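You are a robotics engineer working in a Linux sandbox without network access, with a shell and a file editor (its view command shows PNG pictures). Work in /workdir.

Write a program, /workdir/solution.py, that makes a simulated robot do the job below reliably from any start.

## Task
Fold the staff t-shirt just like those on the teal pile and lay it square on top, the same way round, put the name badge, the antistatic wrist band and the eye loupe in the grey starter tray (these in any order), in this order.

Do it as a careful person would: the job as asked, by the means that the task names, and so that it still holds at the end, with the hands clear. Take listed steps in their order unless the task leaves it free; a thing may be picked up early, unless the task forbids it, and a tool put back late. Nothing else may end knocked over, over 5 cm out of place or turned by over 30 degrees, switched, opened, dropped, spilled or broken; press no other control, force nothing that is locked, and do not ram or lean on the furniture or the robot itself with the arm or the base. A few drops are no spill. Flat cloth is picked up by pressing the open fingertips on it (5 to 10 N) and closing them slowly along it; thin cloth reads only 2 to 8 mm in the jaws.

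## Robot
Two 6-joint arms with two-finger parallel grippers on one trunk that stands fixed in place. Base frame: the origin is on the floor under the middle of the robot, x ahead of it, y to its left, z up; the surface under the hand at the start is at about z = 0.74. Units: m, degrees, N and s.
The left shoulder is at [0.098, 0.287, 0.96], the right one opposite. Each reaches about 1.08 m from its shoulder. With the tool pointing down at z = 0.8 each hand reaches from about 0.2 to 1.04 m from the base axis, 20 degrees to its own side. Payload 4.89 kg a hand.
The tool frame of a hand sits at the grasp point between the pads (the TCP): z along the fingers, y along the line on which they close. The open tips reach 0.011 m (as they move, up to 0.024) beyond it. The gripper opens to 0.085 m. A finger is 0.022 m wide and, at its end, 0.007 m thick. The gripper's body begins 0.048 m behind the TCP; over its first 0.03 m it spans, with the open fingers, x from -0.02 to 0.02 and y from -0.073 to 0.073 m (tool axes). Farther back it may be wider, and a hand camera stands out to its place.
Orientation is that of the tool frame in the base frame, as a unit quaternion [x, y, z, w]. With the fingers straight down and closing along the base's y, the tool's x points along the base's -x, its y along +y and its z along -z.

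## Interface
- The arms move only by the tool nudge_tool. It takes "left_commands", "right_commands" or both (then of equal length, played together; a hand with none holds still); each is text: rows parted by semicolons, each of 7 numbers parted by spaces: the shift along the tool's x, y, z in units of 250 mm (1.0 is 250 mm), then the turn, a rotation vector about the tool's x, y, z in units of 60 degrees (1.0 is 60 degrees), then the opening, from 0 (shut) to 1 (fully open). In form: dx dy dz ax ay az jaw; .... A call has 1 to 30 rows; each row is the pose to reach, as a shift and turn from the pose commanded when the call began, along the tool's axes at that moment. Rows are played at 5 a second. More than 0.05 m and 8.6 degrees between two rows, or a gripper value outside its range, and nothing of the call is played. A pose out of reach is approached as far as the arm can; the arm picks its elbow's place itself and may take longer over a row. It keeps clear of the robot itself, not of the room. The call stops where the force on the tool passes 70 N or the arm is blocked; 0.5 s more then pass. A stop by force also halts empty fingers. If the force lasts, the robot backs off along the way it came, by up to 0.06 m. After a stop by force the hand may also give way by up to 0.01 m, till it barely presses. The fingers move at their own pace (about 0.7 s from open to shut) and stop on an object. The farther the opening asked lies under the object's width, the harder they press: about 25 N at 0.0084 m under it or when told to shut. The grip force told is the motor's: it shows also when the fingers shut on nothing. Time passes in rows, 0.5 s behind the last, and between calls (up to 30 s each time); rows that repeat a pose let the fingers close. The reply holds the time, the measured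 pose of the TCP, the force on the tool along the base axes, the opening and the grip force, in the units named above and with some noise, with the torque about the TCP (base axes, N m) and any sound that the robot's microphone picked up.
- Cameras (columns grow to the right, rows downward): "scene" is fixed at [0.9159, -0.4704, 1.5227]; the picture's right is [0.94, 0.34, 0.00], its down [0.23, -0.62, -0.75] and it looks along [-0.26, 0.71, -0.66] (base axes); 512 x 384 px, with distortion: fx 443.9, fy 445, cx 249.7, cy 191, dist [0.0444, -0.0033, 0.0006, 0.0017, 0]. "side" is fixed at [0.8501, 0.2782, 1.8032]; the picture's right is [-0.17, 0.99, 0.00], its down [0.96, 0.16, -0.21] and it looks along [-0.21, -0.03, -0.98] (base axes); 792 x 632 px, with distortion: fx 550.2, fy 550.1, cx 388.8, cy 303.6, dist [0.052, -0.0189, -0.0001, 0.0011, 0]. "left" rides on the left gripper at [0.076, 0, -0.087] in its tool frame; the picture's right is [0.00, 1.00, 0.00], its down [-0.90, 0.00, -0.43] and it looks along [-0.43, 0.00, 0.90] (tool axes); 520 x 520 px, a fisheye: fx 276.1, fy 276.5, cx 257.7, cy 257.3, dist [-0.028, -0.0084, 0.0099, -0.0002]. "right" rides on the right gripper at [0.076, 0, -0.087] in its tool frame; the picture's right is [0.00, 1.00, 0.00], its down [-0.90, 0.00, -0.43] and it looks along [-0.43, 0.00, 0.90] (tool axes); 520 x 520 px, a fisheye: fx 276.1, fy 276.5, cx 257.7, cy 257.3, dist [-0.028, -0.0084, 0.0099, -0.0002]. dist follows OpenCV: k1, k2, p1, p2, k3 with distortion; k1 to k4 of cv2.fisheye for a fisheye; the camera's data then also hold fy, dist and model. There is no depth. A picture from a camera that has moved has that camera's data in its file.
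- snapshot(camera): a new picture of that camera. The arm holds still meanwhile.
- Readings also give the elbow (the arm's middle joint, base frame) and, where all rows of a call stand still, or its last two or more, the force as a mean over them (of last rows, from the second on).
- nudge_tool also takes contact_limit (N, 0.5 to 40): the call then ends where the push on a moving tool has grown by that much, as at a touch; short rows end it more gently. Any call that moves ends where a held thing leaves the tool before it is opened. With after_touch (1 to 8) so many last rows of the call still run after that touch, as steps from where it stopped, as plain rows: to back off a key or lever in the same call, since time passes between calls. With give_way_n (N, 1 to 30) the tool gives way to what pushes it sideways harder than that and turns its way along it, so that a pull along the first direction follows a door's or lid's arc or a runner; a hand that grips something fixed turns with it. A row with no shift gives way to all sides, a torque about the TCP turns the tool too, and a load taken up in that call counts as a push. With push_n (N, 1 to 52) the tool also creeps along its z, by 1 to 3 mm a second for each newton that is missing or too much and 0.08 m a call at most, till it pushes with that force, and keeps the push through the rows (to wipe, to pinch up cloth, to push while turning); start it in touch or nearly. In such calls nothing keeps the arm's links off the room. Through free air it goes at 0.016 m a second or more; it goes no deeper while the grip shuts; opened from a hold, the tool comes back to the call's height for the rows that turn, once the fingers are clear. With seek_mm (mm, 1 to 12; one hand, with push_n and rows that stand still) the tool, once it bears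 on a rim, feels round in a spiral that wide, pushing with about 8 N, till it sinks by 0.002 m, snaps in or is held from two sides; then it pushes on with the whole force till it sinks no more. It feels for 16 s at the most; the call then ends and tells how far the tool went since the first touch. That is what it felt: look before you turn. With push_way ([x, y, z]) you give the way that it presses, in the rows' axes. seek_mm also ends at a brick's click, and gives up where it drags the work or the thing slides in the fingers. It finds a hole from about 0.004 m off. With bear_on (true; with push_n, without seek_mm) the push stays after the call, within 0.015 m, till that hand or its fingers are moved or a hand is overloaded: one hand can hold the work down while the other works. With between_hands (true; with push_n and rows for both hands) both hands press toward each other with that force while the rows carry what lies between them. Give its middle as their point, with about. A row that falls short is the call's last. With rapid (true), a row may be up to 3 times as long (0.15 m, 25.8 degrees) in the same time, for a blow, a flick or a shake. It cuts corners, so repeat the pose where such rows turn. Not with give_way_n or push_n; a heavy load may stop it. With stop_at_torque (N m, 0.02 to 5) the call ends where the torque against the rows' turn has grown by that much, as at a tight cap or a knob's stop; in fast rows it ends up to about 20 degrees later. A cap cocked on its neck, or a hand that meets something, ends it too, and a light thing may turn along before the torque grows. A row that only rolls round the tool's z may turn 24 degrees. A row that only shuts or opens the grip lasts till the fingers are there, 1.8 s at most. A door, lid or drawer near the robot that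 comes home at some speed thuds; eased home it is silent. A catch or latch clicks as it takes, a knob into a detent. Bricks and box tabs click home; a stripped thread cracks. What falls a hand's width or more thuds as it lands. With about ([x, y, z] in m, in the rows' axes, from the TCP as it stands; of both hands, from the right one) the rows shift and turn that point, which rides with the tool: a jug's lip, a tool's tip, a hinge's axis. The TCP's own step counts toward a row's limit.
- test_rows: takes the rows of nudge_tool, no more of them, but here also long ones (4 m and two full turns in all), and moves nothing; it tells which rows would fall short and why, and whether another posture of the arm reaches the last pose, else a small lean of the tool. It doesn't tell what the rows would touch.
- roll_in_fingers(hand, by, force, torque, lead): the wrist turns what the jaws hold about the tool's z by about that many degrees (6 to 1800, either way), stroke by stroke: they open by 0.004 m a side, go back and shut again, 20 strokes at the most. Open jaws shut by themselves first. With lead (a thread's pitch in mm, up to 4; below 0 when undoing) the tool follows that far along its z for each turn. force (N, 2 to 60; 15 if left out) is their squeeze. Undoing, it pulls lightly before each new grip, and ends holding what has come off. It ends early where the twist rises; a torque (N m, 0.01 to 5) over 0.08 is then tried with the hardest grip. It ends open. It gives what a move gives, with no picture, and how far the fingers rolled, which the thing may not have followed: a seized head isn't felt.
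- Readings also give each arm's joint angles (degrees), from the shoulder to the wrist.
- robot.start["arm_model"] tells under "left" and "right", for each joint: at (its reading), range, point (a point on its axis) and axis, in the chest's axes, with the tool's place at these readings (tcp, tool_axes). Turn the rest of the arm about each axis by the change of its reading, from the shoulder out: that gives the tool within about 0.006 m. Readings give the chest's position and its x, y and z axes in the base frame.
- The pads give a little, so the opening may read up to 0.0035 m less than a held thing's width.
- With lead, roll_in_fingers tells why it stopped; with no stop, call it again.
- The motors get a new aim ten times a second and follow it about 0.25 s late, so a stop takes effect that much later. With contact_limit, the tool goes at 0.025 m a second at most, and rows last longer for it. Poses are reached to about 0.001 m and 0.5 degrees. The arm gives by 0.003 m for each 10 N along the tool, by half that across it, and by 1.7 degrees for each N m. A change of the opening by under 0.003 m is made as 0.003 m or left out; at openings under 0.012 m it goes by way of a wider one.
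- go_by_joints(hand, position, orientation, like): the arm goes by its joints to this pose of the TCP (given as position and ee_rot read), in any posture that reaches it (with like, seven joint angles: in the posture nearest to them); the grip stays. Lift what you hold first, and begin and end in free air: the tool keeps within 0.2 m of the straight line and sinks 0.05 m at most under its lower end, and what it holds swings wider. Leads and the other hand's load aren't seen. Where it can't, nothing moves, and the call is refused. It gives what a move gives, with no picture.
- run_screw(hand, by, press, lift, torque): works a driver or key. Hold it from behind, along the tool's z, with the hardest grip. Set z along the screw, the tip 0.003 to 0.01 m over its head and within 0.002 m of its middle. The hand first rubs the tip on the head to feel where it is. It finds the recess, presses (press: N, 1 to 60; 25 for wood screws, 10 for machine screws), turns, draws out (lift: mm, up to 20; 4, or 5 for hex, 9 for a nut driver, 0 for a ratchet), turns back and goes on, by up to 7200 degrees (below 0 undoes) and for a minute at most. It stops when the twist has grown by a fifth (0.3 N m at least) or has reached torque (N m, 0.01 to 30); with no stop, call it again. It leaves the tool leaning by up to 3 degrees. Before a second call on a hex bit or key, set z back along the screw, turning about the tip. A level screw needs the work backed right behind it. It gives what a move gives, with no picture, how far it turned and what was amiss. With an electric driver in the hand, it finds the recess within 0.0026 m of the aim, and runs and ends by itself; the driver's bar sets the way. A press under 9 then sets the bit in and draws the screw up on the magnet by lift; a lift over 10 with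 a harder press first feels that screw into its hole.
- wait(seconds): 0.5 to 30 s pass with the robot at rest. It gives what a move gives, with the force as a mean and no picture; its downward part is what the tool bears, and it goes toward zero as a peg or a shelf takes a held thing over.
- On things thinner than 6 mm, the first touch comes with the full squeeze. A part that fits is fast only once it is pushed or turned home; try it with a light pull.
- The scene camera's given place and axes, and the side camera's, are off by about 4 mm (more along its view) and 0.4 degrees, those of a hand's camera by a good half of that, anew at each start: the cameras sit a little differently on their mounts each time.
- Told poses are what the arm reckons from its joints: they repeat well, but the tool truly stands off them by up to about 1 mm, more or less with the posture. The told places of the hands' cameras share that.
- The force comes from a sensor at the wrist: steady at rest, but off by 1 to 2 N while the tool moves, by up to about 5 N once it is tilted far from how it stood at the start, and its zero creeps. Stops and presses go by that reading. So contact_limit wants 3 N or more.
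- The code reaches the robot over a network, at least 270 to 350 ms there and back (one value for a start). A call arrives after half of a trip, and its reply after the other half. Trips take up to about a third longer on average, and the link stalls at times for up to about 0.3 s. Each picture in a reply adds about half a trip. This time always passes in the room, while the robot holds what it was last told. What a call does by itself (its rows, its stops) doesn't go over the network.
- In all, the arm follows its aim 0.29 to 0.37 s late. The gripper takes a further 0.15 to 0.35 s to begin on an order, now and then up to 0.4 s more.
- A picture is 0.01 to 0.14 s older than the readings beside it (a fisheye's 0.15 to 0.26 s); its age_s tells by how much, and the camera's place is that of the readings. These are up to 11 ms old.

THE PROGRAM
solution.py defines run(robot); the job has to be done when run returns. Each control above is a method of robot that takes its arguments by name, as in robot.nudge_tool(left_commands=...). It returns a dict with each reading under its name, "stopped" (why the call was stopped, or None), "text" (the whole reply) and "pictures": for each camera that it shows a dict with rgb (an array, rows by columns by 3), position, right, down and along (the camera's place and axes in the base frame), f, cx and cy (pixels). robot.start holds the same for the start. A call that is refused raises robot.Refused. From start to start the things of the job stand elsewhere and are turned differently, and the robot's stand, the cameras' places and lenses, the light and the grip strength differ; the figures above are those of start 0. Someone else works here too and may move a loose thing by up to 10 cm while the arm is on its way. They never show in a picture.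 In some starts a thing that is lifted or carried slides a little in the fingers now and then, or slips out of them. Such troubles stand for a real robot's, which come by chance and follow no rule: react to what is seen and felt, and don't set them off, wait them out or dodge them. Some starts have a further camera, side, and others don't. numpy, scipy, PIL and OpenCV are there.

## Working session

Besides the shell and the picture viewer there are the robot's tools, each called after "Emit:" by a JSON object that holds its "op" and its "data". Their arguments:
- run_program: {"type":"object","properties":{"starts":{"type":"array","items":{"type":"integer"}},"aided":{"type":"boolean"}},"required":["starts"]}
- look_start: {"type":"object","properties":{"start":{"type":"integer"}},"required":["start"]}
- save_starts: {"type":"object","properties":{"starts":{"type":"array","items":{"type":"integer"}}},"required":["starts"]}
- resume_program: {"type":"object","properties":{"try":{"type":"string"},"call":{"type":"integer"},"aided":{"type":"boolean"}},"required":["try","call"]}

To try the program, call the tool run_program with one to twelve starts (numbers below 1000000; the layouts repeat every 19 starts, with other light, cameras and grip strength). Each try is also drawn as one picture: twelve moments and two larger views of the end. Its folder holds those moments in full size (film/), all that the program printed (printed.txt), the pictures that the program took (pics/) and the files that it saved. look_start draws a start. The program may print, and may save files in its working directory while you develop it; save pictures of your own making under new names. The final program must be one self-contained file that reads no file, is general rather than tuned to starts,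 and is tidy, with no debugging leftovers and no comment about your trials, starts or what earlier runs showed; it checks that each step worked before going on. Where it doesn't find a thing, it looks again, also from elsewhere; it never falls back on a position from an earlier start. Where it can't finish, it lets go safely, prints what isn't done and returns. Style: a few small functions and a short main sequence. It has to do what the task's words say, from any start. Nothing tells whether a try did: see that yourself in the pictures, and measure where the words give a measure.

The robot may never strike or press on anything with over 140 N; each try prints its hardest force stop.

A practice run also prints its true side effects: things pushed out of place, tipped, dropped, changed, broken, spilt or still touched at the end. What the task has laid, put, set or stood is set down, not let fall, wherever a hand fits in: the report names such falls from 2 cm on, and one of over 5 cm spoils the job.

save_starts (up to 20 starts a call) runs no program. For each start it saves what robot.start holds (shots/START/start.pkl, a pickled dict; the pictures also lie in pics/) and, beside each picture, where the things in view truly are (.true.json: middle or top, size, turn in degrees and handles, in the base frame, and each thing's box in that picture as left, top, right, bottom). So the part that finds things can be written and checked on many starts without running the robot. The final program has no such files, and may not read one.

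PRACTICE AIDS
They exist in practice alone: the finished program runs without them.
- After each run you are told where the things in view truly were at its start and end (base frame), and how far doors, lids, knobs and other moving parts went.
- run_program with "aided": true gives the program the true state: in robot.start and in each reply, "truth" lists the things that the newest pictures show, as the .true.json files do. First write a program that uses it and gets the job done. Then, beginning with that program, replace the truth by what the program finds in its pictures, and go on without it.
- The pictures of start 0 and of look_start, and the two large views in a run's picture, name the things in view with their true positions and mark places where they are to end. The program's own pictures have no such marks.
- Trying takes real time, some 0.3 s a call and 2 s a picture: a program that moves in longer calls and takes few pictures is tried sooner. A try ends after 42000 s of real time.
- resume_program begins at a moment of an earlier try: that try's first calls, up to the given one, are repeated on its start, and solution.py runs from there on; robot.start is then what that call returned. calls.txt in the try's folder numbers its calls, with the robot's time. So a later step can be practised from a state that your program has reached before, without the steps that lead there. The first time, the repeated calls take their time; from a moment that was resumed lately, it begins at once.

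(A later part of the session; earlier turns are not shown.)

```bash
cd /workdir; ls; ls src dev; wc -l src/*.py; cat src/a_head.py src/dbg.py src/b_arm.py
```

```text
dev
pics
runs
shots
solution.py
src
start0
dev:
base0.py
base1.py
build.py
cam.py
kin.py
m1.py
m2.py
mock.py
montage.py
pair.py
paths.py
pics.py
sheet.py
t1.py
t2.py
t3.py
t4.py
t5.py
t6.py

src:
a_head.py
b_arm.py
c_see.py
d_shirt.py
dbg.py
e_things.py
x1.py
x2.py
x3.py
x4.py
x5.py
x6.py
x7.py
x8.py
    43 src/a_head.py
   181 src/b_arm.py
   186 src/c_see.py
   320 src/d_shirt.py
    36 src/dbg.py
   151 src/e_things.py
    83 src/x1.py
   174 src/x2.py
   193 src/x3.py
    11 src/x4.py
    11 src/x5.py
    25 src/x6.py
    32 src/x7.py
    15 src/x8.py
  1461 total
"""Fold the staff t-shirt onto its pile, then put the three small things in the starter tray."""
from typing import NamedTuple

import cv2
import numpy as np
from scipy import ndimage, stats
from scipy.spatial.transform import Rotation, Slerp
import time, pickle  # DBG

TABLE = 0.74          # height of the bench top
CELL = 0.002          # pixel size of the top views
SIDE = {'left': 1, 'right': -1}
TIP = 0.024           # how far the shut fingertips reach beyond the TCP

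# Half of the flat shirt's outline: (distance from its middle line, distance below the collar's tips).
NECK, COLLAR, SHOULDER = (0.077, 0.0), (0.090, 0.015), (0.207, 0.075)
CUFF_TOP, CUFF_LOW, ARMPIT, HEM = (0.357, 0.186), (0.281, 0.305), (0.235, 0.287), (0.235, 0.692)


class Trouble(Exception):
    """A step did not have the result that it should have."""


def unit(v):
    return np.asarray(v, float) / (np.linalg.norm(v) + 1e-12)


def heading(v):
    return np.degrees(np.arctan2(v[1], v[0]))


def ray(degrees):
    return np.array([np.cos(np.radians(degrees)), np.sin(np.radians(degrees))])


def wrap(degrees, period=360):
    return (degrees + period / 2) % period - period / 2


def above(xy, height):
    return np.array([xy[0], xy[1], TABLE + height])


# DBG-BEGIN
QUIET = False
T0 = time.time()
COUNT = [0]
CALLS = [0]
def log(*a):
    if not QUIET:
        print(*[np.round(x, 3).tolist() if isinstance(x, (np.ndarray, float, np.floating)) else x for x in a], flush=True)
def note(*a):
    if not QUIET:
        open('trace.txt', 'a').write('# ' + ' '.join(str(np.round(np.asarray(x, float), 3).tolist() if isinstance(x, (np.ndarray, float, np.floating)) else x) for x in a) + '\n')
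def trace(arms, options):
    s = arms.state
    line = '   t=%.1f/%.0f ' % (s['time_s'], time.time() - T0) + ' '.join('%s%s f%s w%.1f' % (h[0], np.round(s[h + '_position'], 3).tolist(), s[h + '_ft_force'], s[h + '_grip_width'] * 1000) for h in SIDE) + ' %s %s' % (options or '', (s['stopped'] or '')[:120])
    for t in s.get('truth') or []:
        if 'neck' in t:
            line += '\n        own %s neck %s open %s top %s' % (t['own_corners'], t['neck'], t['lies_open'], t['top_z'])
    if not QUIET:
        open('trace.txt', 'a').write(line + '\n')
def show(tag, view, mask=None, lines=(), points=()):
    im = np.clip(view.rgb - 2, 0, 255).astype(np.uint8)[..., ::-1].copy()
    im[~view.seen] //= 2
    if mask is not None:
        im[mask & ~ndimage.binary_erosion(mask)] = (0, 255, 255)
    px = lambda xy: np.rint(np.moveaxis(view.index(xy), 0, -1)[..., ::-1]).astype(np.int32)
    for line in lines:
        cv2.polylines(im, [px(np.array(line))], False, (0, 0, 255), 1)
    for p in points:
        cv2.circle(im, tuple(int(v) for v in px(np.array(p[:2]))), 3, (255, 0, 255), -1)
    COUNT[0] += 1
    cv2.imwrite('v%02d_%s.png' % (COUNT[0], tag), im[::-1, ::-1])
OUTLINE = [(0, 0.02), NECK, COLLAR, SHOULDER, CUFF_TOP, CUFF_LOW, ARMPIT, HEM]
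OUTLINE = OUTLINE + [(-u, v) for u, v in OUTLINE[::-1]]
# DBG-END


# ---------------------------------------------------------------- arms

def tool(yaw=0.0, tilt=0.0, toward=0.0):
    """Fingers down, turned by yaw (0: closing along y), then tipped by tilt toward a heading."""
    axis = np.append(ray(toward - 90), 0)
    return Rotation.from_rotvec(axis * tilt, degrees=True) * Rotation.from_euler('z', yaw, degrees=True) \
        * Rotation.from_quat([0, 1, 0, 0])


def bearing(hand, p):
    return heading([p[0] - 0.06, p[1] - 0.42 * SIDE[hand]])


def wrist(p, rot):
    return p - rot.apply([0, 0, 0.242 + TIP])


def fits(hand, p, rot):
    """Whether the arm reaches this pose and keeps within the robot's own width on the wall's side."""
    root = np.array([0.06, 0.42 * SIDE[hand], 0.96])
    z, joint = rot.apply([0, 0, 1]), wrist(p, rot) - root
    swing = heading(joint) + SIDE[hand] * np.degrees(np.arcsin(min(1, 0.134 / np.hypot(*joint[:2]))))
    ahead, across = np.append(ray(swing), 0), np.append(ray(swing + 90), 0)
    link = unit(np.cross(z, across))
    out, up = (joint - 0.1 * link) @ ahead, (joint - 0.1 * link)[2]
    span = np.hypot(out, up)
    if not 0.2 < span < 0.802:
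        return False
    elbow = 0.425 * np.cos(np.arctan2(up, out) + np.arccos((span ** 2 + 0.027) / (0.85 * span)))
    roll = np.degrees(np.arctan2(rot.apply([1, 0, 0]) @ np.cross(link, z), -rot.apply([1, 0, 0]) @ link))
    return abs(roll) < 165 and root[1] + max(out * ahead[1], elbow * ahead[1]) < 0.485


def reaching(hand, p, yaw, wish=0, toward=None):
    """The tool orientation with this yaw, leaning (outward) as nearly as wished, in which the hand gets to p, if any."""
    toward = bearing(hand, p) if toward is None else toward
    tilts = sorted(range(-30, 91, 3), key=lambda tilt: abs(tilt - wish))
    return next((rot for rot in (tool(yaw, tilt, toward) for tilt in tilts) if fits(hand, p, rot)), None)


def pinching(hand, p, closing, lean, yaw_near, wrists):
    """The (yaw, orientation) that gets to p and closes most nearly along a heading, with level tips but for a lean."""
    first = yaw_near + wrap(closing - 90 - yaw_near, 180)
    choices = [(abs(change) + 1.5 * abs(tilt) + abs(flip) / 6, first + change + flip, tilt)
               for change in range(-90, 91, 10) for flip in (-180, 0, 180)
               for tilt in range(-60, 34, 3)]    # the camera is on top for a negative tilt
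    for _, yaw, tilt in sorted(choices):
        rot = Rotation.from_rotvec([*lean * ray(closing - 90), 0], degrees=True) * tool(yaw, tilt, yaw)
        if abs(yaw - bearing(hand, p)) < 180 and fits(hand, p, rot) \
                and all(np.linalg.norm(wrist(p, rot) - other) > 0.21 for other in wrists):
            return yaw, rot
    raise Trouble('the cloth is out of reach')


class Arms:
    """The robot's two hands, moved along straight legs; a hand's place is that of its shut fingertips."""

    def __init__(self, robot):
        self.robot, self.state = robot, robot.start
        self.jaw = {hand: min(1.0, self.width(hand) / 0.085) for hand in SIDE}
        self.jaw = {hand: 0.0 if self.state[hand + '_grasp_force'] > 3 else self.jaw[hand] for hand in SIDE}  # DBG
        self.yaw = {hand: 0.0 for hand in SIDE}

    def place(self, hand):
        return self.state[hand + '_position'] + self.rot(hand).apply([0, 0, TIP])

    def rot(self, hand):
        return Rotation.from_quat(self.state[hand + '_ee_rot'])

    def width(self, hand):
        return self.state[hand + '_grip_width']

    def picture(self, camera):
        return self.robot.snapshot(camera=camera)['pictures'][camera]

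    def play(self, paths, **options):
        """Play lists of (position, orientation, opening), one per hand; returns why it stopped, if it did."""
        for first in range(0, len(next(iter(paths.values()))), 30):
            commands = {}
            for hand, path in paths.items():
                back, tcp = self.rot(hand).inv(), self.state[hand + '_position']
                rows = [[*back.apply(p - rot.apply([0, 0, TIP]) - tcp) / 0.25,
                         *(back * rot).as_rotvec(degrees=True) / 60, jaw] for p, rot, jaw in path[first:first + 30]]
                commands[hand + '_commands'] = '; '.join(' '.join('%.5f' % v for v in row) for row in rows)
                self.jaw[hand] = rows[-1][-1]
            try:
                self.state = self.robot.nudge_tool(**commands, **options)
            except self.robot.Refused as refusal:
                raise Trouble(refusal) from None
            trace(self, options)  # DBG
            if self.state['stopped']:
                return self.state['stopped']
            if 'out of reach' in self.state['text']:
                log(self.state['text'].split('out of reach')[1][:130])  # DBG
                raise Trouble('an arm cannot follow its path')
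        return None

    def go(self, *legs, **options):
        """Each leg gives per hand a dict of at, jaw, and rot or yaw, tilt and toward; and perhaps its step or rows."""
        hands = [hand for hand in SIDE if any(hand in leg for leg in legs)]
        paths = {hand: [(self.place(hand), self.rot(hand), self.jaw[hand])] for hand in hands}
        for leg in legs:
            goals, rows = {}, leg.get('rows', 1)
            for hand in hands:
                aim, (p, rot, jaw) = leg.get(hand, {}), paths[hand][-1]
                self.yaw[hand] = aim.get('yaw', self.yaw[hand])
                at = np.array(aim.get('at', p), float)
                turned = aim.get('rot', rot)
                if 'at' in aim and 'rot' not in aim:
                    turned = reaching(hand, at, self.yaw[hand], aim.get('tilt', 0), aim.get('toward'))
                if turned is None:
                    raise Trouble(f'{at.round(2)} is out of reach for the {hand} hand')
                goals[hand] = at, turned, aim.get('jaw', jaw)
                rows = max(rows, np.linalg.norm(at - p) / leg.get('step', 0.044),
                           np.degrees((rot.inv() * turned).magnitude()) / 8)
            for hand, (at, turned, jaw) in goals.items():
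                p, rot, _ = paths[hand][-1]
                between = Slerp([0, 1], Rotation.concatenate([rot, turned]))
                paths[hand] += [(p + (at - p) * t, between(t), jaw)
                                for t in np.linspace(0, 1, int(np.ceil(rows)) + 1)[1:]]
        stopped = self.play({hand: path[1:] for hand, path in paths.items()}, **options)
        if stopped and 'contact_limit' not in options:
            raise Trouble(stopped)
        return stopped

    def press(self, hands, opening):
        """Bear straight down on the cloth while the jaws close along it."""
        ways = [self.rot(hand).inv().apply([0, 0, -1]) for hand in hands]
        if ways[0] @ ways[-1] < 0.97:
            for hand in hands:
                self.press([hand], opening)
            return
        self.play({hand: [(self.place(hand), self.rot(hand), opening * share) for share in (1, 1, 2 / 3, 1 / 3, 0, 0)]
                   for hand in hands}, push_n=7, push_way=unit(sum(ways)).round(4).tolist())

    def pinch(self, opening=0.5, least=0.0015, lean=0, **spots):
        """Pinch up cloth; a spot is a place on its surface and a heading, into the cloth, along which to close.

        A lean brings the outer finger down beside a thick edge, so that it takes the lowest layers too.
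        """
        over, near, wrists = {}, {}, []
        for hand, (p, closing) in spots.items():
            yaw, rot = pinching(hand, p, closing, lean, self.yaw[hand], wrists)
            wrists.append(wrist(p, rot))
            over[hand] = dict(at=p + [0, 0, 0.07], yaw=yaw, rot=rot, jaw=opening)
            near[hand] = dict(at=p + [0, 0, 0.002], rot=rot)
        self.go(over, {**near, 'step': 0.02})
        self.press(list(spots), opening)
        log('pinch', *[round(self.width(hand) * 1000, 1) for hand in spots])  # DBG
        for hand, (p, closing) in spots.items():
            if self.width(hand) < least:
                deeper = p + [*0.008 * ray(closing), 0.002]
                self.go({hand: dict(at=p + [0, 0, 0.01], rot=self.rot(hand), jaw=opening + 0.15), 'rows': 3},
                        {hand: dict(at=deeper, rot=self.rot(hand)), 'rows': 2})
                self.press([hand], opening + 0.15)
                log('again', round(self.width(hand) * 1000, 1))  # DBG
        self.check(*spots)

    def holds(self, hand):
        return self.jaw[hand] == 0 and self.width(hand) > 0.0006

    def check(self, *hands):
        for hand in hands:
            if not self.holds(hand):
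                raise Trouble(f'the {hand} hand holds no cloth')

    def let_go(self, *hands, opening=0.4, comb=(0, 0)):
        """Open the jaws, stroke the pinched edge flat by a level shift if asked, and draw them up and back."""
        stroke, rise = {'step': 0.015}, {}
        for hand in hands:
            rot, end = self.rot(hand), self.place(hand) + [*comb, 0]
            for leg, at in (stroke, end), (rise, end + [0, 0, 0.04] - rot.apply([0, 0, 0.06])):
                leg[hand] = dict(at=at, rot=rot) if fits(hand, at, rot) else dict(at=at)
        self.go({**{hand: dict(jaw=opening) for hand in hands}, 'rows': 3}, stroke, rise)

    def look(self, hand, xy, height, tilt=0):
        """Take a hand over a place, and a picture from there."""
        self.go({hand: dict(at=above(xy, height), yaw=0, tilt=tilt, jaw=1), 'rows': 3}, {'rows': 2})
        return self.picture(hand)
```

```bash
cd /workdir; cat src/d_shirt.py
```

```text
# ---------------------------------------------------------------- the shirt

INSET = 0.022         # how far inside a folded edge it is pinched
GAP = 0.04            # between the pile and the folded shirt beside it


class Bench:
    """The bench's front edge, the pile, and the free lane to the left of the pile in which the shirt is folded."""

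    def __init__(self, arms):
        self.front = front_edge(View(arms.look('right', (0.55, -0.18), 0.5, 12), 0))
        self.near = max(self.front + 0.055, 0.38)
        tray, things = survey_things(arms, self.front)
        if not tray:
            raise Trouble('the tray is not to be seen')
        edges = [tray.world(np.multiply(TRAY.mark, (side, -1)) / 2)[1] for side in (-1, 1)]
        self.left = min(0.24, *edges, *[frame.origin[1] - 0.035 for frame in things.values() if frame]) - 0.015
        first = survey(arms, (self.front + 0.2, -0.18), 0.52)
        view = View(first, 0.01)
        self.pile = Pile(first, arms.look('right', view.xy[rough_pile(view)].mean(0) + [0.02, 0], 0.36))
        self.home = self.pile.frame.origin
        lack = self.home[1] + self.pile.size[0] / 2 + 0.715 - self.left
        self.aside = self.home - [0, min(lack, 0.09) if lack > 0.005 else 0]
        log('bench', self.front, self.left, self.home, self.pile.size, self.pile.height, 'lack', lack)  # DBG

    def shirt_in(self, picture, height=0.004):
        """A view of the lane, the shirt's mask in it, and the mask of where the shirt could not be told."""
        view = View(picture, height)
        eye, xy = picture['position'], view.xy
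        at_top = xy + (eye[:2] - xy) * self.pile.height / (eye[2] - TABLE)
        hidden = self.pile.covers(xy, 0.01) | self.pile.covers(at_top, 0.01)
        return view, view.cloth(hidden), hidden | ~view.seen


def survey(arms, xy, height=0.46):
    """A picture from the right hand, with the left one out of the way."""
    away = np.array([0.45, 0.3, 1.08])
    arms.go({'left': dict(at=(arms.place('left') + away) / 2)},
            {'left': dict(at=away, yaw=0), 'right': dict(at=above(xy, height), yaw=0, tilt=9, jaw=1)}, {'rows': 2})
    return arms.picture('right')


def slide_pile(arms, pile, goal):
    """Push the pile sideways by its lowest shirt, with the open fingers, until it is seen at the goal."""
    for _ in range(3):
        if abs(goal[1] - pile.frame.origin[1]) < 0.012:
            return
        way = pile.frame.axes[0] * np.sign(pile.frame.axes[0] @ (goal - pile.frame.origin))
        rot = tool(wrap(heading(way), 180) % 180, 10, heading(way))
        start, end = pile.frame.origin - way * (pile.size[0] / 2 + 0.035), goal - way * (pile.size[0] / 2 + 0.012)
        arms.go({'right': dict(at=above(start, 0.14), rot=rot, jaw=1)},
                {'right': dict(at=above(start, -0.007), rot=rot), 'step': 0.025},
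                {'right': dict(at=above(end, -0.007), rot=rot), 'step': 0.015})
        arms.go(*[{'right': dict(at=above(end - way * 0.025, height), rot=rot)} for height in (-0.004, 0.14)])
        view = View(arms.look('right', goal + [0.02, 0], 0.36), pile.height - 0.005)
        size = pile.locate(view, np.abs(view.xy[..., 1] - goal[1]) > pile.size[0] / 2 + 0.025)
        log('slid', pile.frame.origin - goal, pile.frame.down, size)  # DBG
    raise Trouble('the pile does not slide')


def hang(arms, bench, hand, y):
    """Lift the shirt in one hand until it hangs clear of the bench; returns the x at which it hangs."""
    x = min(bench.front + 0.25, 0.66)
    rest = {'left': dict(at=[0.45, 0.3, 1.08]), 'right': dict(at=[0.5, -0.45, 1.08])}
    arms.go({**rest, hand: dict(at=[x - 0.05, arms.place(hand)[1] / 2 - 0.04, 1.1], yaw=-30 * SIDE[hand])},
            {hand: dict(at=[x, y, 1.53], tilt=72)}, {'rows': 3})
    arms.check(hand)
    return x


def left_tip(view, cloth):
    if not cloth.any():
        raise Trouble('the shirt is not to be seen')
    return tip_of(view, cloth, view.xy[cloth][view.xy[cloth][:, 1].argmax()])


def trail(arms, bench):
    """Hang the shirt from the right hand and draw it out over the bench; returns the spot that hung lowest."""
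    x = hang(arms, bench, 'right', 0.03)
    if V['drop']:  # DBG
        V['drop'] -= 1; arms.go({'right': dict(jaw=0.5), 'rows': 6}); arms.check('right')  # DBG
    arms.go({'right': dict(at=[x, -0.42, 1.12], yaw=10, tilt=21), 'left': dict(at=[x - 0.02, 0.08, 1.02], yaw=0, jaw=1)})
    arms.check('right')
    view, cloth, _ = bench.shirt_in(arms.picture('left'))
    spot = left_tip(view, cloth)
    show('trail', view, cloth, points=[spot[0]])  # DBG
    if spot[0][1] > -0.04:
        return spot
    arms.go({'right': dict(at=[x, -0.44, 0.8])})
    arms.let_go('right')
    return left_tip(*bench.shirt_in(survey(arms, (x, -0.2)))[:2])


def stretch(arms, most):
    """Move the right hand away from the left until the cloth between them is taut; returns their distance."""
    left = arms.place('left')
    arms.go({'right': dict(at=left + most * unit(arms.place('right') - left), rot=arms.rot('right'))}, contact_limit=3.5)
    arms.check('left', 'right')
    return np.linalg.norm(arms.place('right') - left)


def lay_diagonal(arms, bench):
    """Spread the shirt between the hands and lay it down, the left hand holding on; returns how it lies."""
    x, y = np.clip(bench.front + 0.47, 0.77, 0.9), min(0.2, bench.left + 0.02)
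    arms.go({'left': dict(at=arms.place('left') + [0, 0, 0.25])},
            {'left': dict(at=[x, y, 1.23], yaw=-70, tilt=45), 'right': dict(at=[x, y - 0.67, 1.23], yaw=40, tilt=45)})
    span = stretch(arms, 0.74)
    arms.go({'left': dict(at=[x, y, 1.14], tilt=45), 'right': dict(at=[x, y - span, 1.14], tilt=45)},
            {'left': dict(at=[x - 0.39, y, 0.79]), 'right': dict(at=[x - 0.39, y - span + 0.01, 0.81])})
    arms.let_go('right')
    view, cloth, blind = bench.shirt_in(arms.look('right', (x - 0.17, y - 0.45), 0.42, 6))
    top = [mirrored(SHOULDER), mirrored(COLLAR), mirrored(NECK), (0, 0.02), NECK, COLLAR, SHOULDER, CUFF_TOP, CUFF_LOW,
           ARMPIT, (ARMPIT[0], 0.35)]
    shirt, miss = match_outline(view, cloth, blind, top, Frame((x - 0.09, y - 0.61), 136), 0.12, 24)
    log('diagonal', miss, len(view.lettering(cloth)[0]), shirt.local(arms.place('left')[:2]))  # DBG
    show('diagonal', view, cloth, [shirt.world(top)], [shirt.world((0.133, 0.054))])  # DBG
    return shirt if miss < 0.006 else None, view, cloth


def take_by_side(arms, bench):
    """From any heap, end with the left hand on a corner of the hem and the right on the shoulder above it.

    A shirt held by any spot hangs lowest by a cuff or a corner of the hem, and held by that, by the opposite one.
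    """
    view, cloth, _ = bench.shirt_in(survey(arms, (bench.front + 0.2, -0.15), 0.52), 0.01)
    x, y = np.moveaxis(view.xy, -1, 0)
    spot, across = lobe(view, cloth, (x > bench.front + 0.02) & (y < bench.left))
    show('heap', view, cloth, points=[spot])  # DBG
    for _ in range(6):
        arms.pinch(right=(above(spot, 0.008), across))
        spot, across = trail(arms, bench)
        if not arms.holds('right'):
            continue
        arms.yaw['left'] = -60
        arms.pinch(left=(above(spot, 0.004), across))
        shirt, view, cloth = lay_diagonal(arms, bench)
        if shirt and len(view.lettering(cloth)[0]) > 60:
            arms.yaw['right'] = 90
            arms.pinch(right=(above(shirt.world((0.133, 0.054)), 0.004), shirt.down + 90))
            return
        corner = arms.place('left')[:2]
        arms.go({'left': dict(at=above(corner, 0.015))})
        arms.let_go('left')
        view, cloth, _ = bench.shirt_in(survey(arms, (bench.near + 0.15, -0.1)))
        points = view.xy[cloth]
        end = shirt.world(CUFF_TOP) if shirt else corner
        spot, across = tip_of(view, cloth, points[np.linalg.norm(points - end, axis=1).argmin()])
        show('next', view, cloth, points=[spot])  # DBG
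    raise Trouble('the shirt does not open out')


def lay_flat(arms, bench):
    """Lay the shirt on its face along the lane, with the held side and its sleeve folded onto the back."""
    near, hem, x = bench.near, bench.left - 0.005, min(bench.near + 0.5, 1.03)
    arms.go({'left': dict(at=[x - 0.3, hem, 1.1], yaw=-90), 'right': dict(at=[x - 0.15, hem - 0.55, 1.05], yaw=90)},
            {'left': dict(at=[x - 0.1, hem, 1.33], tilt=60), 'right': dict(at=[x - 0.1, hem - 0.58, 1.26], tilt=60)})
    y = hem - np.sqrt((stretch(arms, 0.66) - 0.025) ** 2 - 0.07 ** 2)

    def both(x, z, tilt, step=0.044):
        return {'left': dict(at=[x, hem, z + 0.07], tilt=tilt), 'right': dict(at=[x, y, z], tilt=tilt), 'step': step}
    arms.go(both(x, 1.25, 75), {'rows': 3}, both(x - 0.02, 1.2, 75), both(near + 0.22, 0.98, 45, 0.035),
            both(near, 0.755, 30, 0.03), {'left': dict(at=[near + 0.07, hem - 0.005, 0.755]), 'step': 0.02})
    arms.check('left', 'right')
    arms.let_go('left', 'right')


def double(arms, bench):
    """Fold the flat shirt's hem up to its shoulders; returns the shirt's Frame."""
    view, cloth, blind = bench.shirt_in(survey(arms, (bench.near + 0.19, bench.left - 0.42)))
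    side = [COLLAR, SHOULDER, CUFF_TOP, CUFF_LOW, ARMPIT, HEM, (-0.05, HEM[1])]
    shirt, miss = match_outline(view, cloth, blind, side, Frame((bench.near + 0.14, bench.left - 0.69), 90), 0.07, 12)
    show('flat', view, cloth, [shirt.world(side)])  # DBG
    points = view.xy[cloth]
    crease, corner = (edge(shirt, points, 0, -1, span) for span in ((0.14, 0.62), (0.64, 0.68)))
    log('flat', miss, shirt.down, 'crease', crease, corner, len(view.lettering(cloth)[0]))  # DBG
    if miss > 0.007 or len(view.lettering(cloth)[0]) > 60 or np.abs(crease + 0.138).max() > 0.03:
        raise Trouble('the shirt does not lie flat on its face')
    far = next(u for u in np.arange(0.18, -1, -0.01)
               if fits('right', above(shirt.world((u, HEM[1])), 0), tool(-120, -39, -120)))
    span = corner[1] + INSET, far
    spots = dict(zip(SIDE, zip(span, edge(shirt, points, 1, 1, span) - (0.014, 0.008))))
    arms.yaw.update(left=0, right=-120)
    arms.pinch(least=0.003, **{hand: (above(shirt.world(spots[hand]), 0.005), shirt.down + turn)
                               for hand, turn in (('left', 180), ('right', -120))})
    middle, shift = bench.pile.size[1] + V['slack'], crease[0] - corner[1]
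    ends = {hand: shirt.world((u + shift, 2 * middle - v)) for hand, (u, v) in spots.items()}
    log('hem', np.array(list(spots.values())), shift)  # DBG
    arms.go({**{hand: dict(at=above((arms.place(hand)[:2] + ends[hand]) / 2, 0.25)) for hand in SIDE}, 'step': 0.035},
            {'left': dict(at=above(ends['left'], 0.03), tilt=21, toward=min(-70, 200 * ends['left'][0] - 175)),
             'right': dict(at=above(ends['right'], 0.025), tilt=45, toward=90), 'step': 0.03})
    arms.check('left', 'right')
    arms.let_go('left', 'right', opening=0.5, comb=-V['comb'] * shirt.axes[1])
    return shirt


def take_by_edge(arms, frame, points, sign):
    """Pinch all layers at both ends of one side of a doubled shirt; returns the two spots and its middle's v."""
    top = np.percentile(frame.local(points)[:, 1], 0.15)
    side = edge(frame, points, 0, sign, (top + V['reach'], top + 0.33))
    fold = edge(frame, points, 1, 1, sorted((side[1] - 0.02 * sign, side[1] - 0.12 * sign))).mean()
    spots = {'left': (side[1] - INSET * sign, fold - 0.027), 'right': (side[0] - INSET * sign, top + V['reach'])}
    log('side', side, 'top', top, 'length', fold - top)  # DBG
    arms.yaw.update(left=frame.down - 180, right=frame.down - 180)
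    arms.pinch(0.6, 0.005, V['lean'], **{hand: (above(frame.world(uv), 0.012), frame.down + 90 * sign)
                                         for hand, uv in spots.items()})
    return spots, (top + fold) / 2


def fold_under(arms, view, cloth, frame, sign, park, width, swing):
    """Hang the doubled shirt from its crease and lay it face up into a Frame, with its other side folded under.

    The loose side is drawn along the bench before the hands turn back; the farther they swing, the wider the shirt.
    """
    spots, middle = take_by_edge(arms, frame, view.xy[cloth], sign)
    yaws, turn = dict(arms.yaw), wrap(park.down - frame.down)
    lean = max(15, 100 * (park.origin[0] - 0.51))    # keeps the arms apart

    def pose(middle_at, share, height, step, aside=dict.fromkeys(SIDE, 0)):
        at = Frame(middle_at, frame.down + turn * share)
        return {hand: dict(at=above(at.world((aside[hand], v - middle)), height), yaw=yaws[hand] + turn * share,
                           tilt=lean * share * (hand == 'left')) for hand, (_, v) in spots.items()} | {'step': step}
    peeled = frame.world((spots['left'][0] - 0.2 * sign, middle))
    start = park.world((0.24 - width / 2 - swing['right'], 0))
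    arms.go(pose(peeled, 0, 0.22, 0.03),
            *[pose(peeled + (start - peeled) * t, t, 0.51, 0.044) for t in np.linspace(0, 1, 4)], {'rows': 5})
    arms.check('left', 'right')
    arms.go(pose(park.world((-width / 2, 0)), 1, V['h'], 0.025, {hand: -swing[hand] for hand in SIDE}),
            pose(park.world((width / 2 - INSET, 0)), 1, 0.022, 0.025))
    arms.check('left', 'right')
    arms.let_go('left', 'right', opening=0.6, comb=V['comb'] * park.axes[0])


class Packet:
    """A folded shirt: a Frame at its middle, its widths near collar and fold, its length, and its flaws."""

    def __init__(self, view, cloth, guess):
        self.points, self.frame = view.xy[cloth], guess
        for _ in range(2):
            low, high = (edge(self.frame, self.points, 0, sign, (-0.1, 0.15)) for sign in (-1, 1))
            end = edge(self.frame, self.points, 1, 1, (low[1] + 0.03, high[1] - 0.03))
            top = np.percentile(self.frame.local(self.points)[:, 1], 0.15)
            slants = np.diff([low / 0.25, high / 0.25, -end / (high[1] - low[1] - 0.06)])
            middle = self.frame.world((np.mean([low, high]), (top + end.mean()) / 2))
            self.frame = Frame(middle, self.frame.down - np.degrees(slants.mean()))
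        self.widths, self.length = high - low, end.mean() - top
        self.slant = np.degrees(np.ptp(slants))
        self.sticking = (np.abs(self.frame.local(self.points)) - (self.widths.mean() / 2, self.length / 2)).max()
        letters = np.vstack(view.lettering(cloth))
        self.off_middle = abs(self.frame.local(letters)[:, 0].mean()) if len(letters) > 300 else 1


def report(tag, view, cloth, frame, size):  # DBG
    box = np.array([[1, 1], [1, -1], [-1, -1], [-1, 1], [1, 1]]) / 2  # DBG
    show(tag, view, cloth, [frame.world(box * size)])  # DBG
    packet, white = Packet(view, cloth, frame), view.lettering(cloth)[1]  # DBG
    angle = np.degrees(np.polyfit(*frame.local(white).T, 1)[0]) if len(white) > 50 else 99  # DBG
    log(tag, 'at', frame.local(packet.frame.origin), round(packet.frame.down - frame.down, 1), 'w', packet.widths, 'l', packet.length, 'slant', round(packet.slant, 1), 'out', packet.sticking, 'print', packet.frame.local(white).mean(0) if len(white) else None, round(angle, 1))  # DBG


def fold_beside_pile(arms, bench, shirt, park):
    """Turn the doubled shirt over and fold it to the pile's width, anew until it is right; returns the Packet."""
    width, swing = bench.pile.size[0], dict(right=V['out'], left=V['out'] + 0.025)
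    view, cloth, _ = bench.shirt_in(survey(arms, shirt.world((0.05, 0.2))), 0.008)
    show('double', view, cloth)  # DBG
    frame, sign = shirt, -1
    for again in range(3):
        fold_under(arms, view, cloth, frame, sign, park, width, swing)
        view, cloth, _ = bench.shirt_in(survey(arms, park.origin - [0.02, 0], 0.38), 0.012)
        report('parked', view, cloth, park, bench.pile.size)  # DBG
        packet = Packet(view, cloth, park)
        lack = width - packet.widths
        if again >= V['again'] and np.abs(lack).max() < 0.012 and packet.sticking < 0.015:
            break
        swing = dict(zip(swing, np.clip(list(swing.values()) + 1.5 * lack, 0.02, 0.15)))
        frame, sign = packet.frame, 1
    return packet


def draw_onto_pile(arms, pile, packet):
    """Draw the folded shirt sideways onto the pile by its nearer side."""
    spots, _ = take_by_edge(arms, packet.frame, packet.points, -1)

    def pose(frame, aside, height):
        at = {hand: above(frame.world((u + aside, v)), height) for hand, (u, v) in spots.items()}
        return {'left': dict(at=at['left'], tilt=21, toward=min(-70, 200 * at['left'][0] - 175)),
                'right': dict(at=at['right']), 'step': 0.02}
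    arms.go(pose(packet.frame, -0.02, V['lift']), pose(pile.frame, V['lift'] - 0.04, V['lift']),
            pose(pile.frame, 0, pile.height + 0.024))
    arms.check('left', 'right')
    arms.let_go('left', 'right', opening=0.6, comb=-V['comb2'] * pile.frame.axes[0])


def fold_onto_pile(arms, bench):
    pile = bench.pile
    slide_pile(arms, pile, bench.aside)
    take_by_side(arms, bench)
    lay_flat(arms, bench)
    shirt = double(arms, bench)
    place = np.array([bench.home[0], min(-0.33, bench.left - 1.5 * pile.size[0] - GAP)])    # in both hands' reach
    packet = fold_beside_pile(arms, bench, shirt, Frame(place + [0, pile.size[0] + GAP], pile.frame.down))
    slide_pile(arms, pile, place)
    draw_onto_pile(arms, pile, packet)
    view = View(survey(arms, pile.frame.origin - [0.02, 0], 0.38), pile.height + 0.008)
    report('laid', view, view.cloth(), pile.frame, pile.size)  # DBG
    slide_pile(arms, pile, bench.home)


def clear_lane(arms, bench):
    """After a mishap, put the shirt down in the lane, off the pile, and free the hands."""
    pile = bench.pile
    holder = next((hand for hand in ('right', 'left') if arms.holds(hand)), None)
    arms.let_go(*[hand for hand in SIDE if hand != holder])
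    if not holder:
        return
    y = bench.left - 0.15
    x = hang(arms, bench, holder, y)
    arms.go({holder: dict(at=[x, y - 0.05, TABLE + 0.12])})
    arms.let_go(holder)
```

```bash
cd /workdir; cat src/c_see.py
```

```text
# ---------------------------------------------------------------- seeing

def project(picture, points):
    """Pixels of base-frame points in a hand camera's fisheye picture."""
    d = points - picture['position']
    x, y, z = d @ picture['right'], d @ picture['down'], d @ picture['along']
    r = np.hypot(x, y) + 1e-9
    t = np.arctan2(r, z)
    scale = t * np.polyval([*picture['dist'][::-1], 1], t * t) / r
    return picture['cx'] + picture['f'] * x * scale, picture['cy'] + picture['fy'] * y * scale


class View:
    """A picture laid on a level plane: rows run along x and columns along y."""

    def __init__(self, picture, height=0.004, low=(0.1, -1.0), high=(1.35, 0.62), cell=CELL):
        self.picture, self.low, self.cell = picture, np.array(low), cell
        self.xy = np.stack(np.meshgrid(*[np.arange(a, b, cell) for a, b in zip(low, high)], indexing='ij'), -1)
        u, v = project(picture, np.dstack([self.xy, np.full(self.xy.shape[:2], TABLE + height)]))
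        rgb = cv2.GaussianBlur(picture['rgb'].astype(np.float32), (0, 0), 0.6)
        self.rgb = cv2.remap(rgb, u.astype(np.float32), v.astype(np.float32), cv2.INTER_LINEAR) + 2
        du, dv = (u - picture['cx']) / picture['f'], (v - picture['cy']) / picture['fy']
        self.seen = (np.hypot(du, dv) < 1.02) & (u > 2) & (u < rgb.shape[1] - 3) & (v > 2) \
            & ((dv < 0.1) | (dv < 0.45) & (np.abs(du) < 0.3))
        self.tone = self.rgb / bench_colour(picture)

    def index(self, xy):
        return np.moveaxis((np.asarray(xy) - self.low) / self.cell, -1, 0)

    def sample(self, image, xy):
        return ndimage.map_coordinates(image.astype(np.float32), self.index(xy), order=1, mode='nearest')

    def teal(self):
        red, green, blue = np.moveaxis(self.tone, -1, 0)
        return self.seen & (blue > 1.3 * red) & (blue > 1.04 * green) & (blue < 1.6 * green) & (green > 1.12 * red)

    def cloth(self, without=None):
        """The largest teal patch, with its print and its folds' shadows filled in."""
        mask = self.teal() if without is None else self.teal() & ~without
        mask = ndimage.binary_fill_holes(morph(mask, cv2.MORPH_CLOSE, 2))
        return largest(morph(mask, cv2.MORPH_OPEN, 2))

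    def lettering(self, cloth):
        """Points of the white and of the yellow line of the print."""
        red, _, blue = np.moveaxis(self.tone, -1, 0)
        inside = morph(cloth, cv2.MORPH_ERODE, 5)
        bright = inside & (red > 1.9 * np.median(red[cloth]))
        return self.xy[bright & (blue > 0.95 * red)], self.xy[bright & (blue < 0.75 * red)]


def bench_colour(picture):
    """The colour of the bright, unclipped, cream parts of a picture: its white balance and exposure."""
    rgb = cv2.blur(picture['rgb'], (5, 5))[::4, ::4].reshape(-1, 3).astype(float) + 2
    red, green, blue = rgb.T
    cream = (rgb.max(1) < 252) & (red > 0.85 * green) & (red < 1.22 * green) & (blue < 0.97 * green) & (green > 60)
    if cream.sum() < 50:
        return np.array([200.0, 190.0, 160.0])
    return np.median(rgb[cream & (green >= np.median(green[cream]))], axis=0)


def morph(mask, operation, radius):
    disc = cv2.getStructuringElement(cv2.MORPH_ELLIPSE, (2 * radius + 1,) * 2)
    return cv2.morphologyEx(mask.astype(np.uint8), operation, disc) > 0


def largest(mask):
    labels, count = ndimage.label(mask)
    return labels == 1 + np.argmax(np.bincount(labels.ravel())[1:]) if count else mask


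def depth_inside(view, mask):
    """Signed distance to a mask's outline, positive inside."""
    return (ndimage.distance_transform_edt(mask) - ndimage.distance_transform_edt(~mask) - (mask - 0.5)) * view.cell


class Frame:
    """Where a shirt lies: the point between its collar's tips, and the heading from there to its hem."""

    def __init__(self, origin, down):
        self.origin, self.down = np.array(origin, float), down
        self.axes = np.array([ray(down - 90), ray(down)])

    def world(self, uv):
        return self.origin + np.asarray(uv) @ self.axes

    def local(self, xy):
        return (np.asarray(xy) - self.origin) @ self.axes.T


def mirrored(uv):
    return -uv[0], uv[1]


def match_outline(view, cloth, blind, corners, guess, shift, turn):
    """Fit a stretch of the shirt's outline to the cloth's; returns its Frame and the mean miss."""
    points, depths = [], []
    for a, b in zip(np.array(corners[:-1]), np.array(corners[1:])):
        inward = unit([a[1] - b[1], b[0] - a[0]])
        for t in np.linspace(0, 1, int(np.linalg.norm(b - a) / 0.012) + 3)[1:-1]:
            points += [a + (b - a) * t + inward * depth for depth in (-0.008, 0.008)]
            depths += [-0.008, 0.008]
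    middle = np.mean(points, axis=0)
    points, depth = np.array(points) - middle, np.where(blind, np.nan, depth_inside(view, cloth))
    centre, down, step = guess.world(middle), guess.down, 0.012
    while step > 0.0005:
        grid = np.arange(-shift, shift + 1e-6, step)
        centres = centre + np.stack(np.meshgrid(grid, grid), -1).reshape(-1, 1, 2)
        trials = []
        for angle in down + np.arange(-turn, turn + 1e-6, step * 250):
            rows, columns = np.rint(view.index(centres + Frame((0, 0), angle).world(points))).astype(int)
            found = depth[rows.clip(0, depth.shape[0] - 1), columns.clip(0, depth.shape[1] - 1)]
            miss = np.nan_to_num(np.minimum(np.abs(found - depths), 0.02), nan=0.008).mean(1)
            trials.append((miss.min(), angle, *centres[miss.argmin(), 0]))
        miss, down, *centre = min(trials)
        shift, turn, step = step, step * 250, step / 3
    return Frame(centre - Frame((0, 0), down).world(middle), down), miss


def front_edge(view):
    """The x at which the bench top begins."""
    red, green, _ = np.moveaxis(view.tone, -1, 0)
    top = view.seen & (green > 0.6) & (red < 1.15 * green) | view.teal()
    share = (top - 0.5 * view.seen)[:, np.abs(view.xy[0, :, 1]) < 0.4].sum(1)
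    return view.xy[np.convolve(share, [1] * 12 + [-1] * 12, 'same').argmax(), 0, 0]


def lobe(view, cloth, allowed):
    """A spot just inside the cloth's most protruding part, and the heading across that part."""
    bulk = depth_inside(view, cloth) > 0.7 * depth_inside(view, cloth).max()
    out = ndimage.distance_transform_edt(~bulk) * cloth * allowed
    if not out.any():
        raise Trouble('the shirt is not to be seen')
    return tip_of(view, cloth, view.xy[np.unravel_index(out.argmax(), out.shape)])


def tip_of(view, cloth, end):
    """A spot just inside this end of the cloth, and the heading across it."""
    points = view.xy[cloth]
    inward = unit(points[np.linalg.norm(points - end, axis=1) < 0.05].mean(0) - end)
    return end + 0.018 * inward, heading(inward) + 90


def rough_pile(view, without=False):
    """The teal patch that shows the most print."""
    teal = view.teal() & ~np.asarray(without)
    labels, _ = ndimage.label(morph(ndimage.binary_fill_holes(morph(teal, cv2.MORPH_CLOSE, 2)), cv2.MORPH_OPEN, 4))
    patches = [labels == i for i in np.nonzero(np.bincount(labels.ravel()) * view.cell ** 2 > 0.03)[0] if i]
    if not any(all(map(len, view.lettering(patch))) for patch in patches):
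        raise Trouble('the pile is not to be seen')
    return max(patches, key=lambda patch: len(view.lettering(patch)[0]))


def edge(frame, points, axis, sign, span):
    """Where cloth ends along one axis of a frame (the top end if sign is 1), at both ends of a span of the other."""
    local, stations = frame.local(points), np.linspace(*span, 15)
    ends = [(s, sign * np.max(sign * local[close, axis]))
            for s in stations if (close := np.abs(local[:, 1 - axis] - s) < 0.004).any()]
    if len(ends) < 8:
        raise Trouble('an edge of the shirt is not where it should be')
    slope, offset, *_ = stats.theilslopes(*np.transpose(ends)[::-1], method='joint')
    return offset + slope * np.array(span)


class Pile:
    """The pile's top: its height, its size and a Frame at its middle that points from collar to fold."""

    def __init__(self, *pictures):
        sight = []
        for picture in pictures:
            view = View(picture, 0.04)
            middle = above(np.vstack(view.lettering(rough_pile(view))).mean(0), 0.04)
            way = unit(middle - picture['position'])
            sight.append((np.eye(3) - np.outer(way, way), middle))
        self.height = np.linalg.solve(sum(m for m, _ in sight), sum(m @ p for m, p in sight))[2] - TABLE
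        self.size = self.locate(View(pictures[-1], self.height - 0.005))

    def locate(self, view, without=False):
        """Take the pile's Frame from this view; returns the size of its outline."""
        mask = rough_pile(view, without)
        white, yellow = (points.mean(0) for points in view.lettering(mask))
        centre, _, angle = cv2.minAreaRect(view.xy[mask].astype(np.float32))
        self.frame = Frame(centre, angle + 90 * round((heading(yellow - white) - angle) / 90))
        return np.ptp(self.frame.local(view.xy[mask]), axis=0)

    def covers(self, xy, margin):
        return (np.abs(self.frame.local(xy)) < self.size / 2 + margin).all(-1)
```

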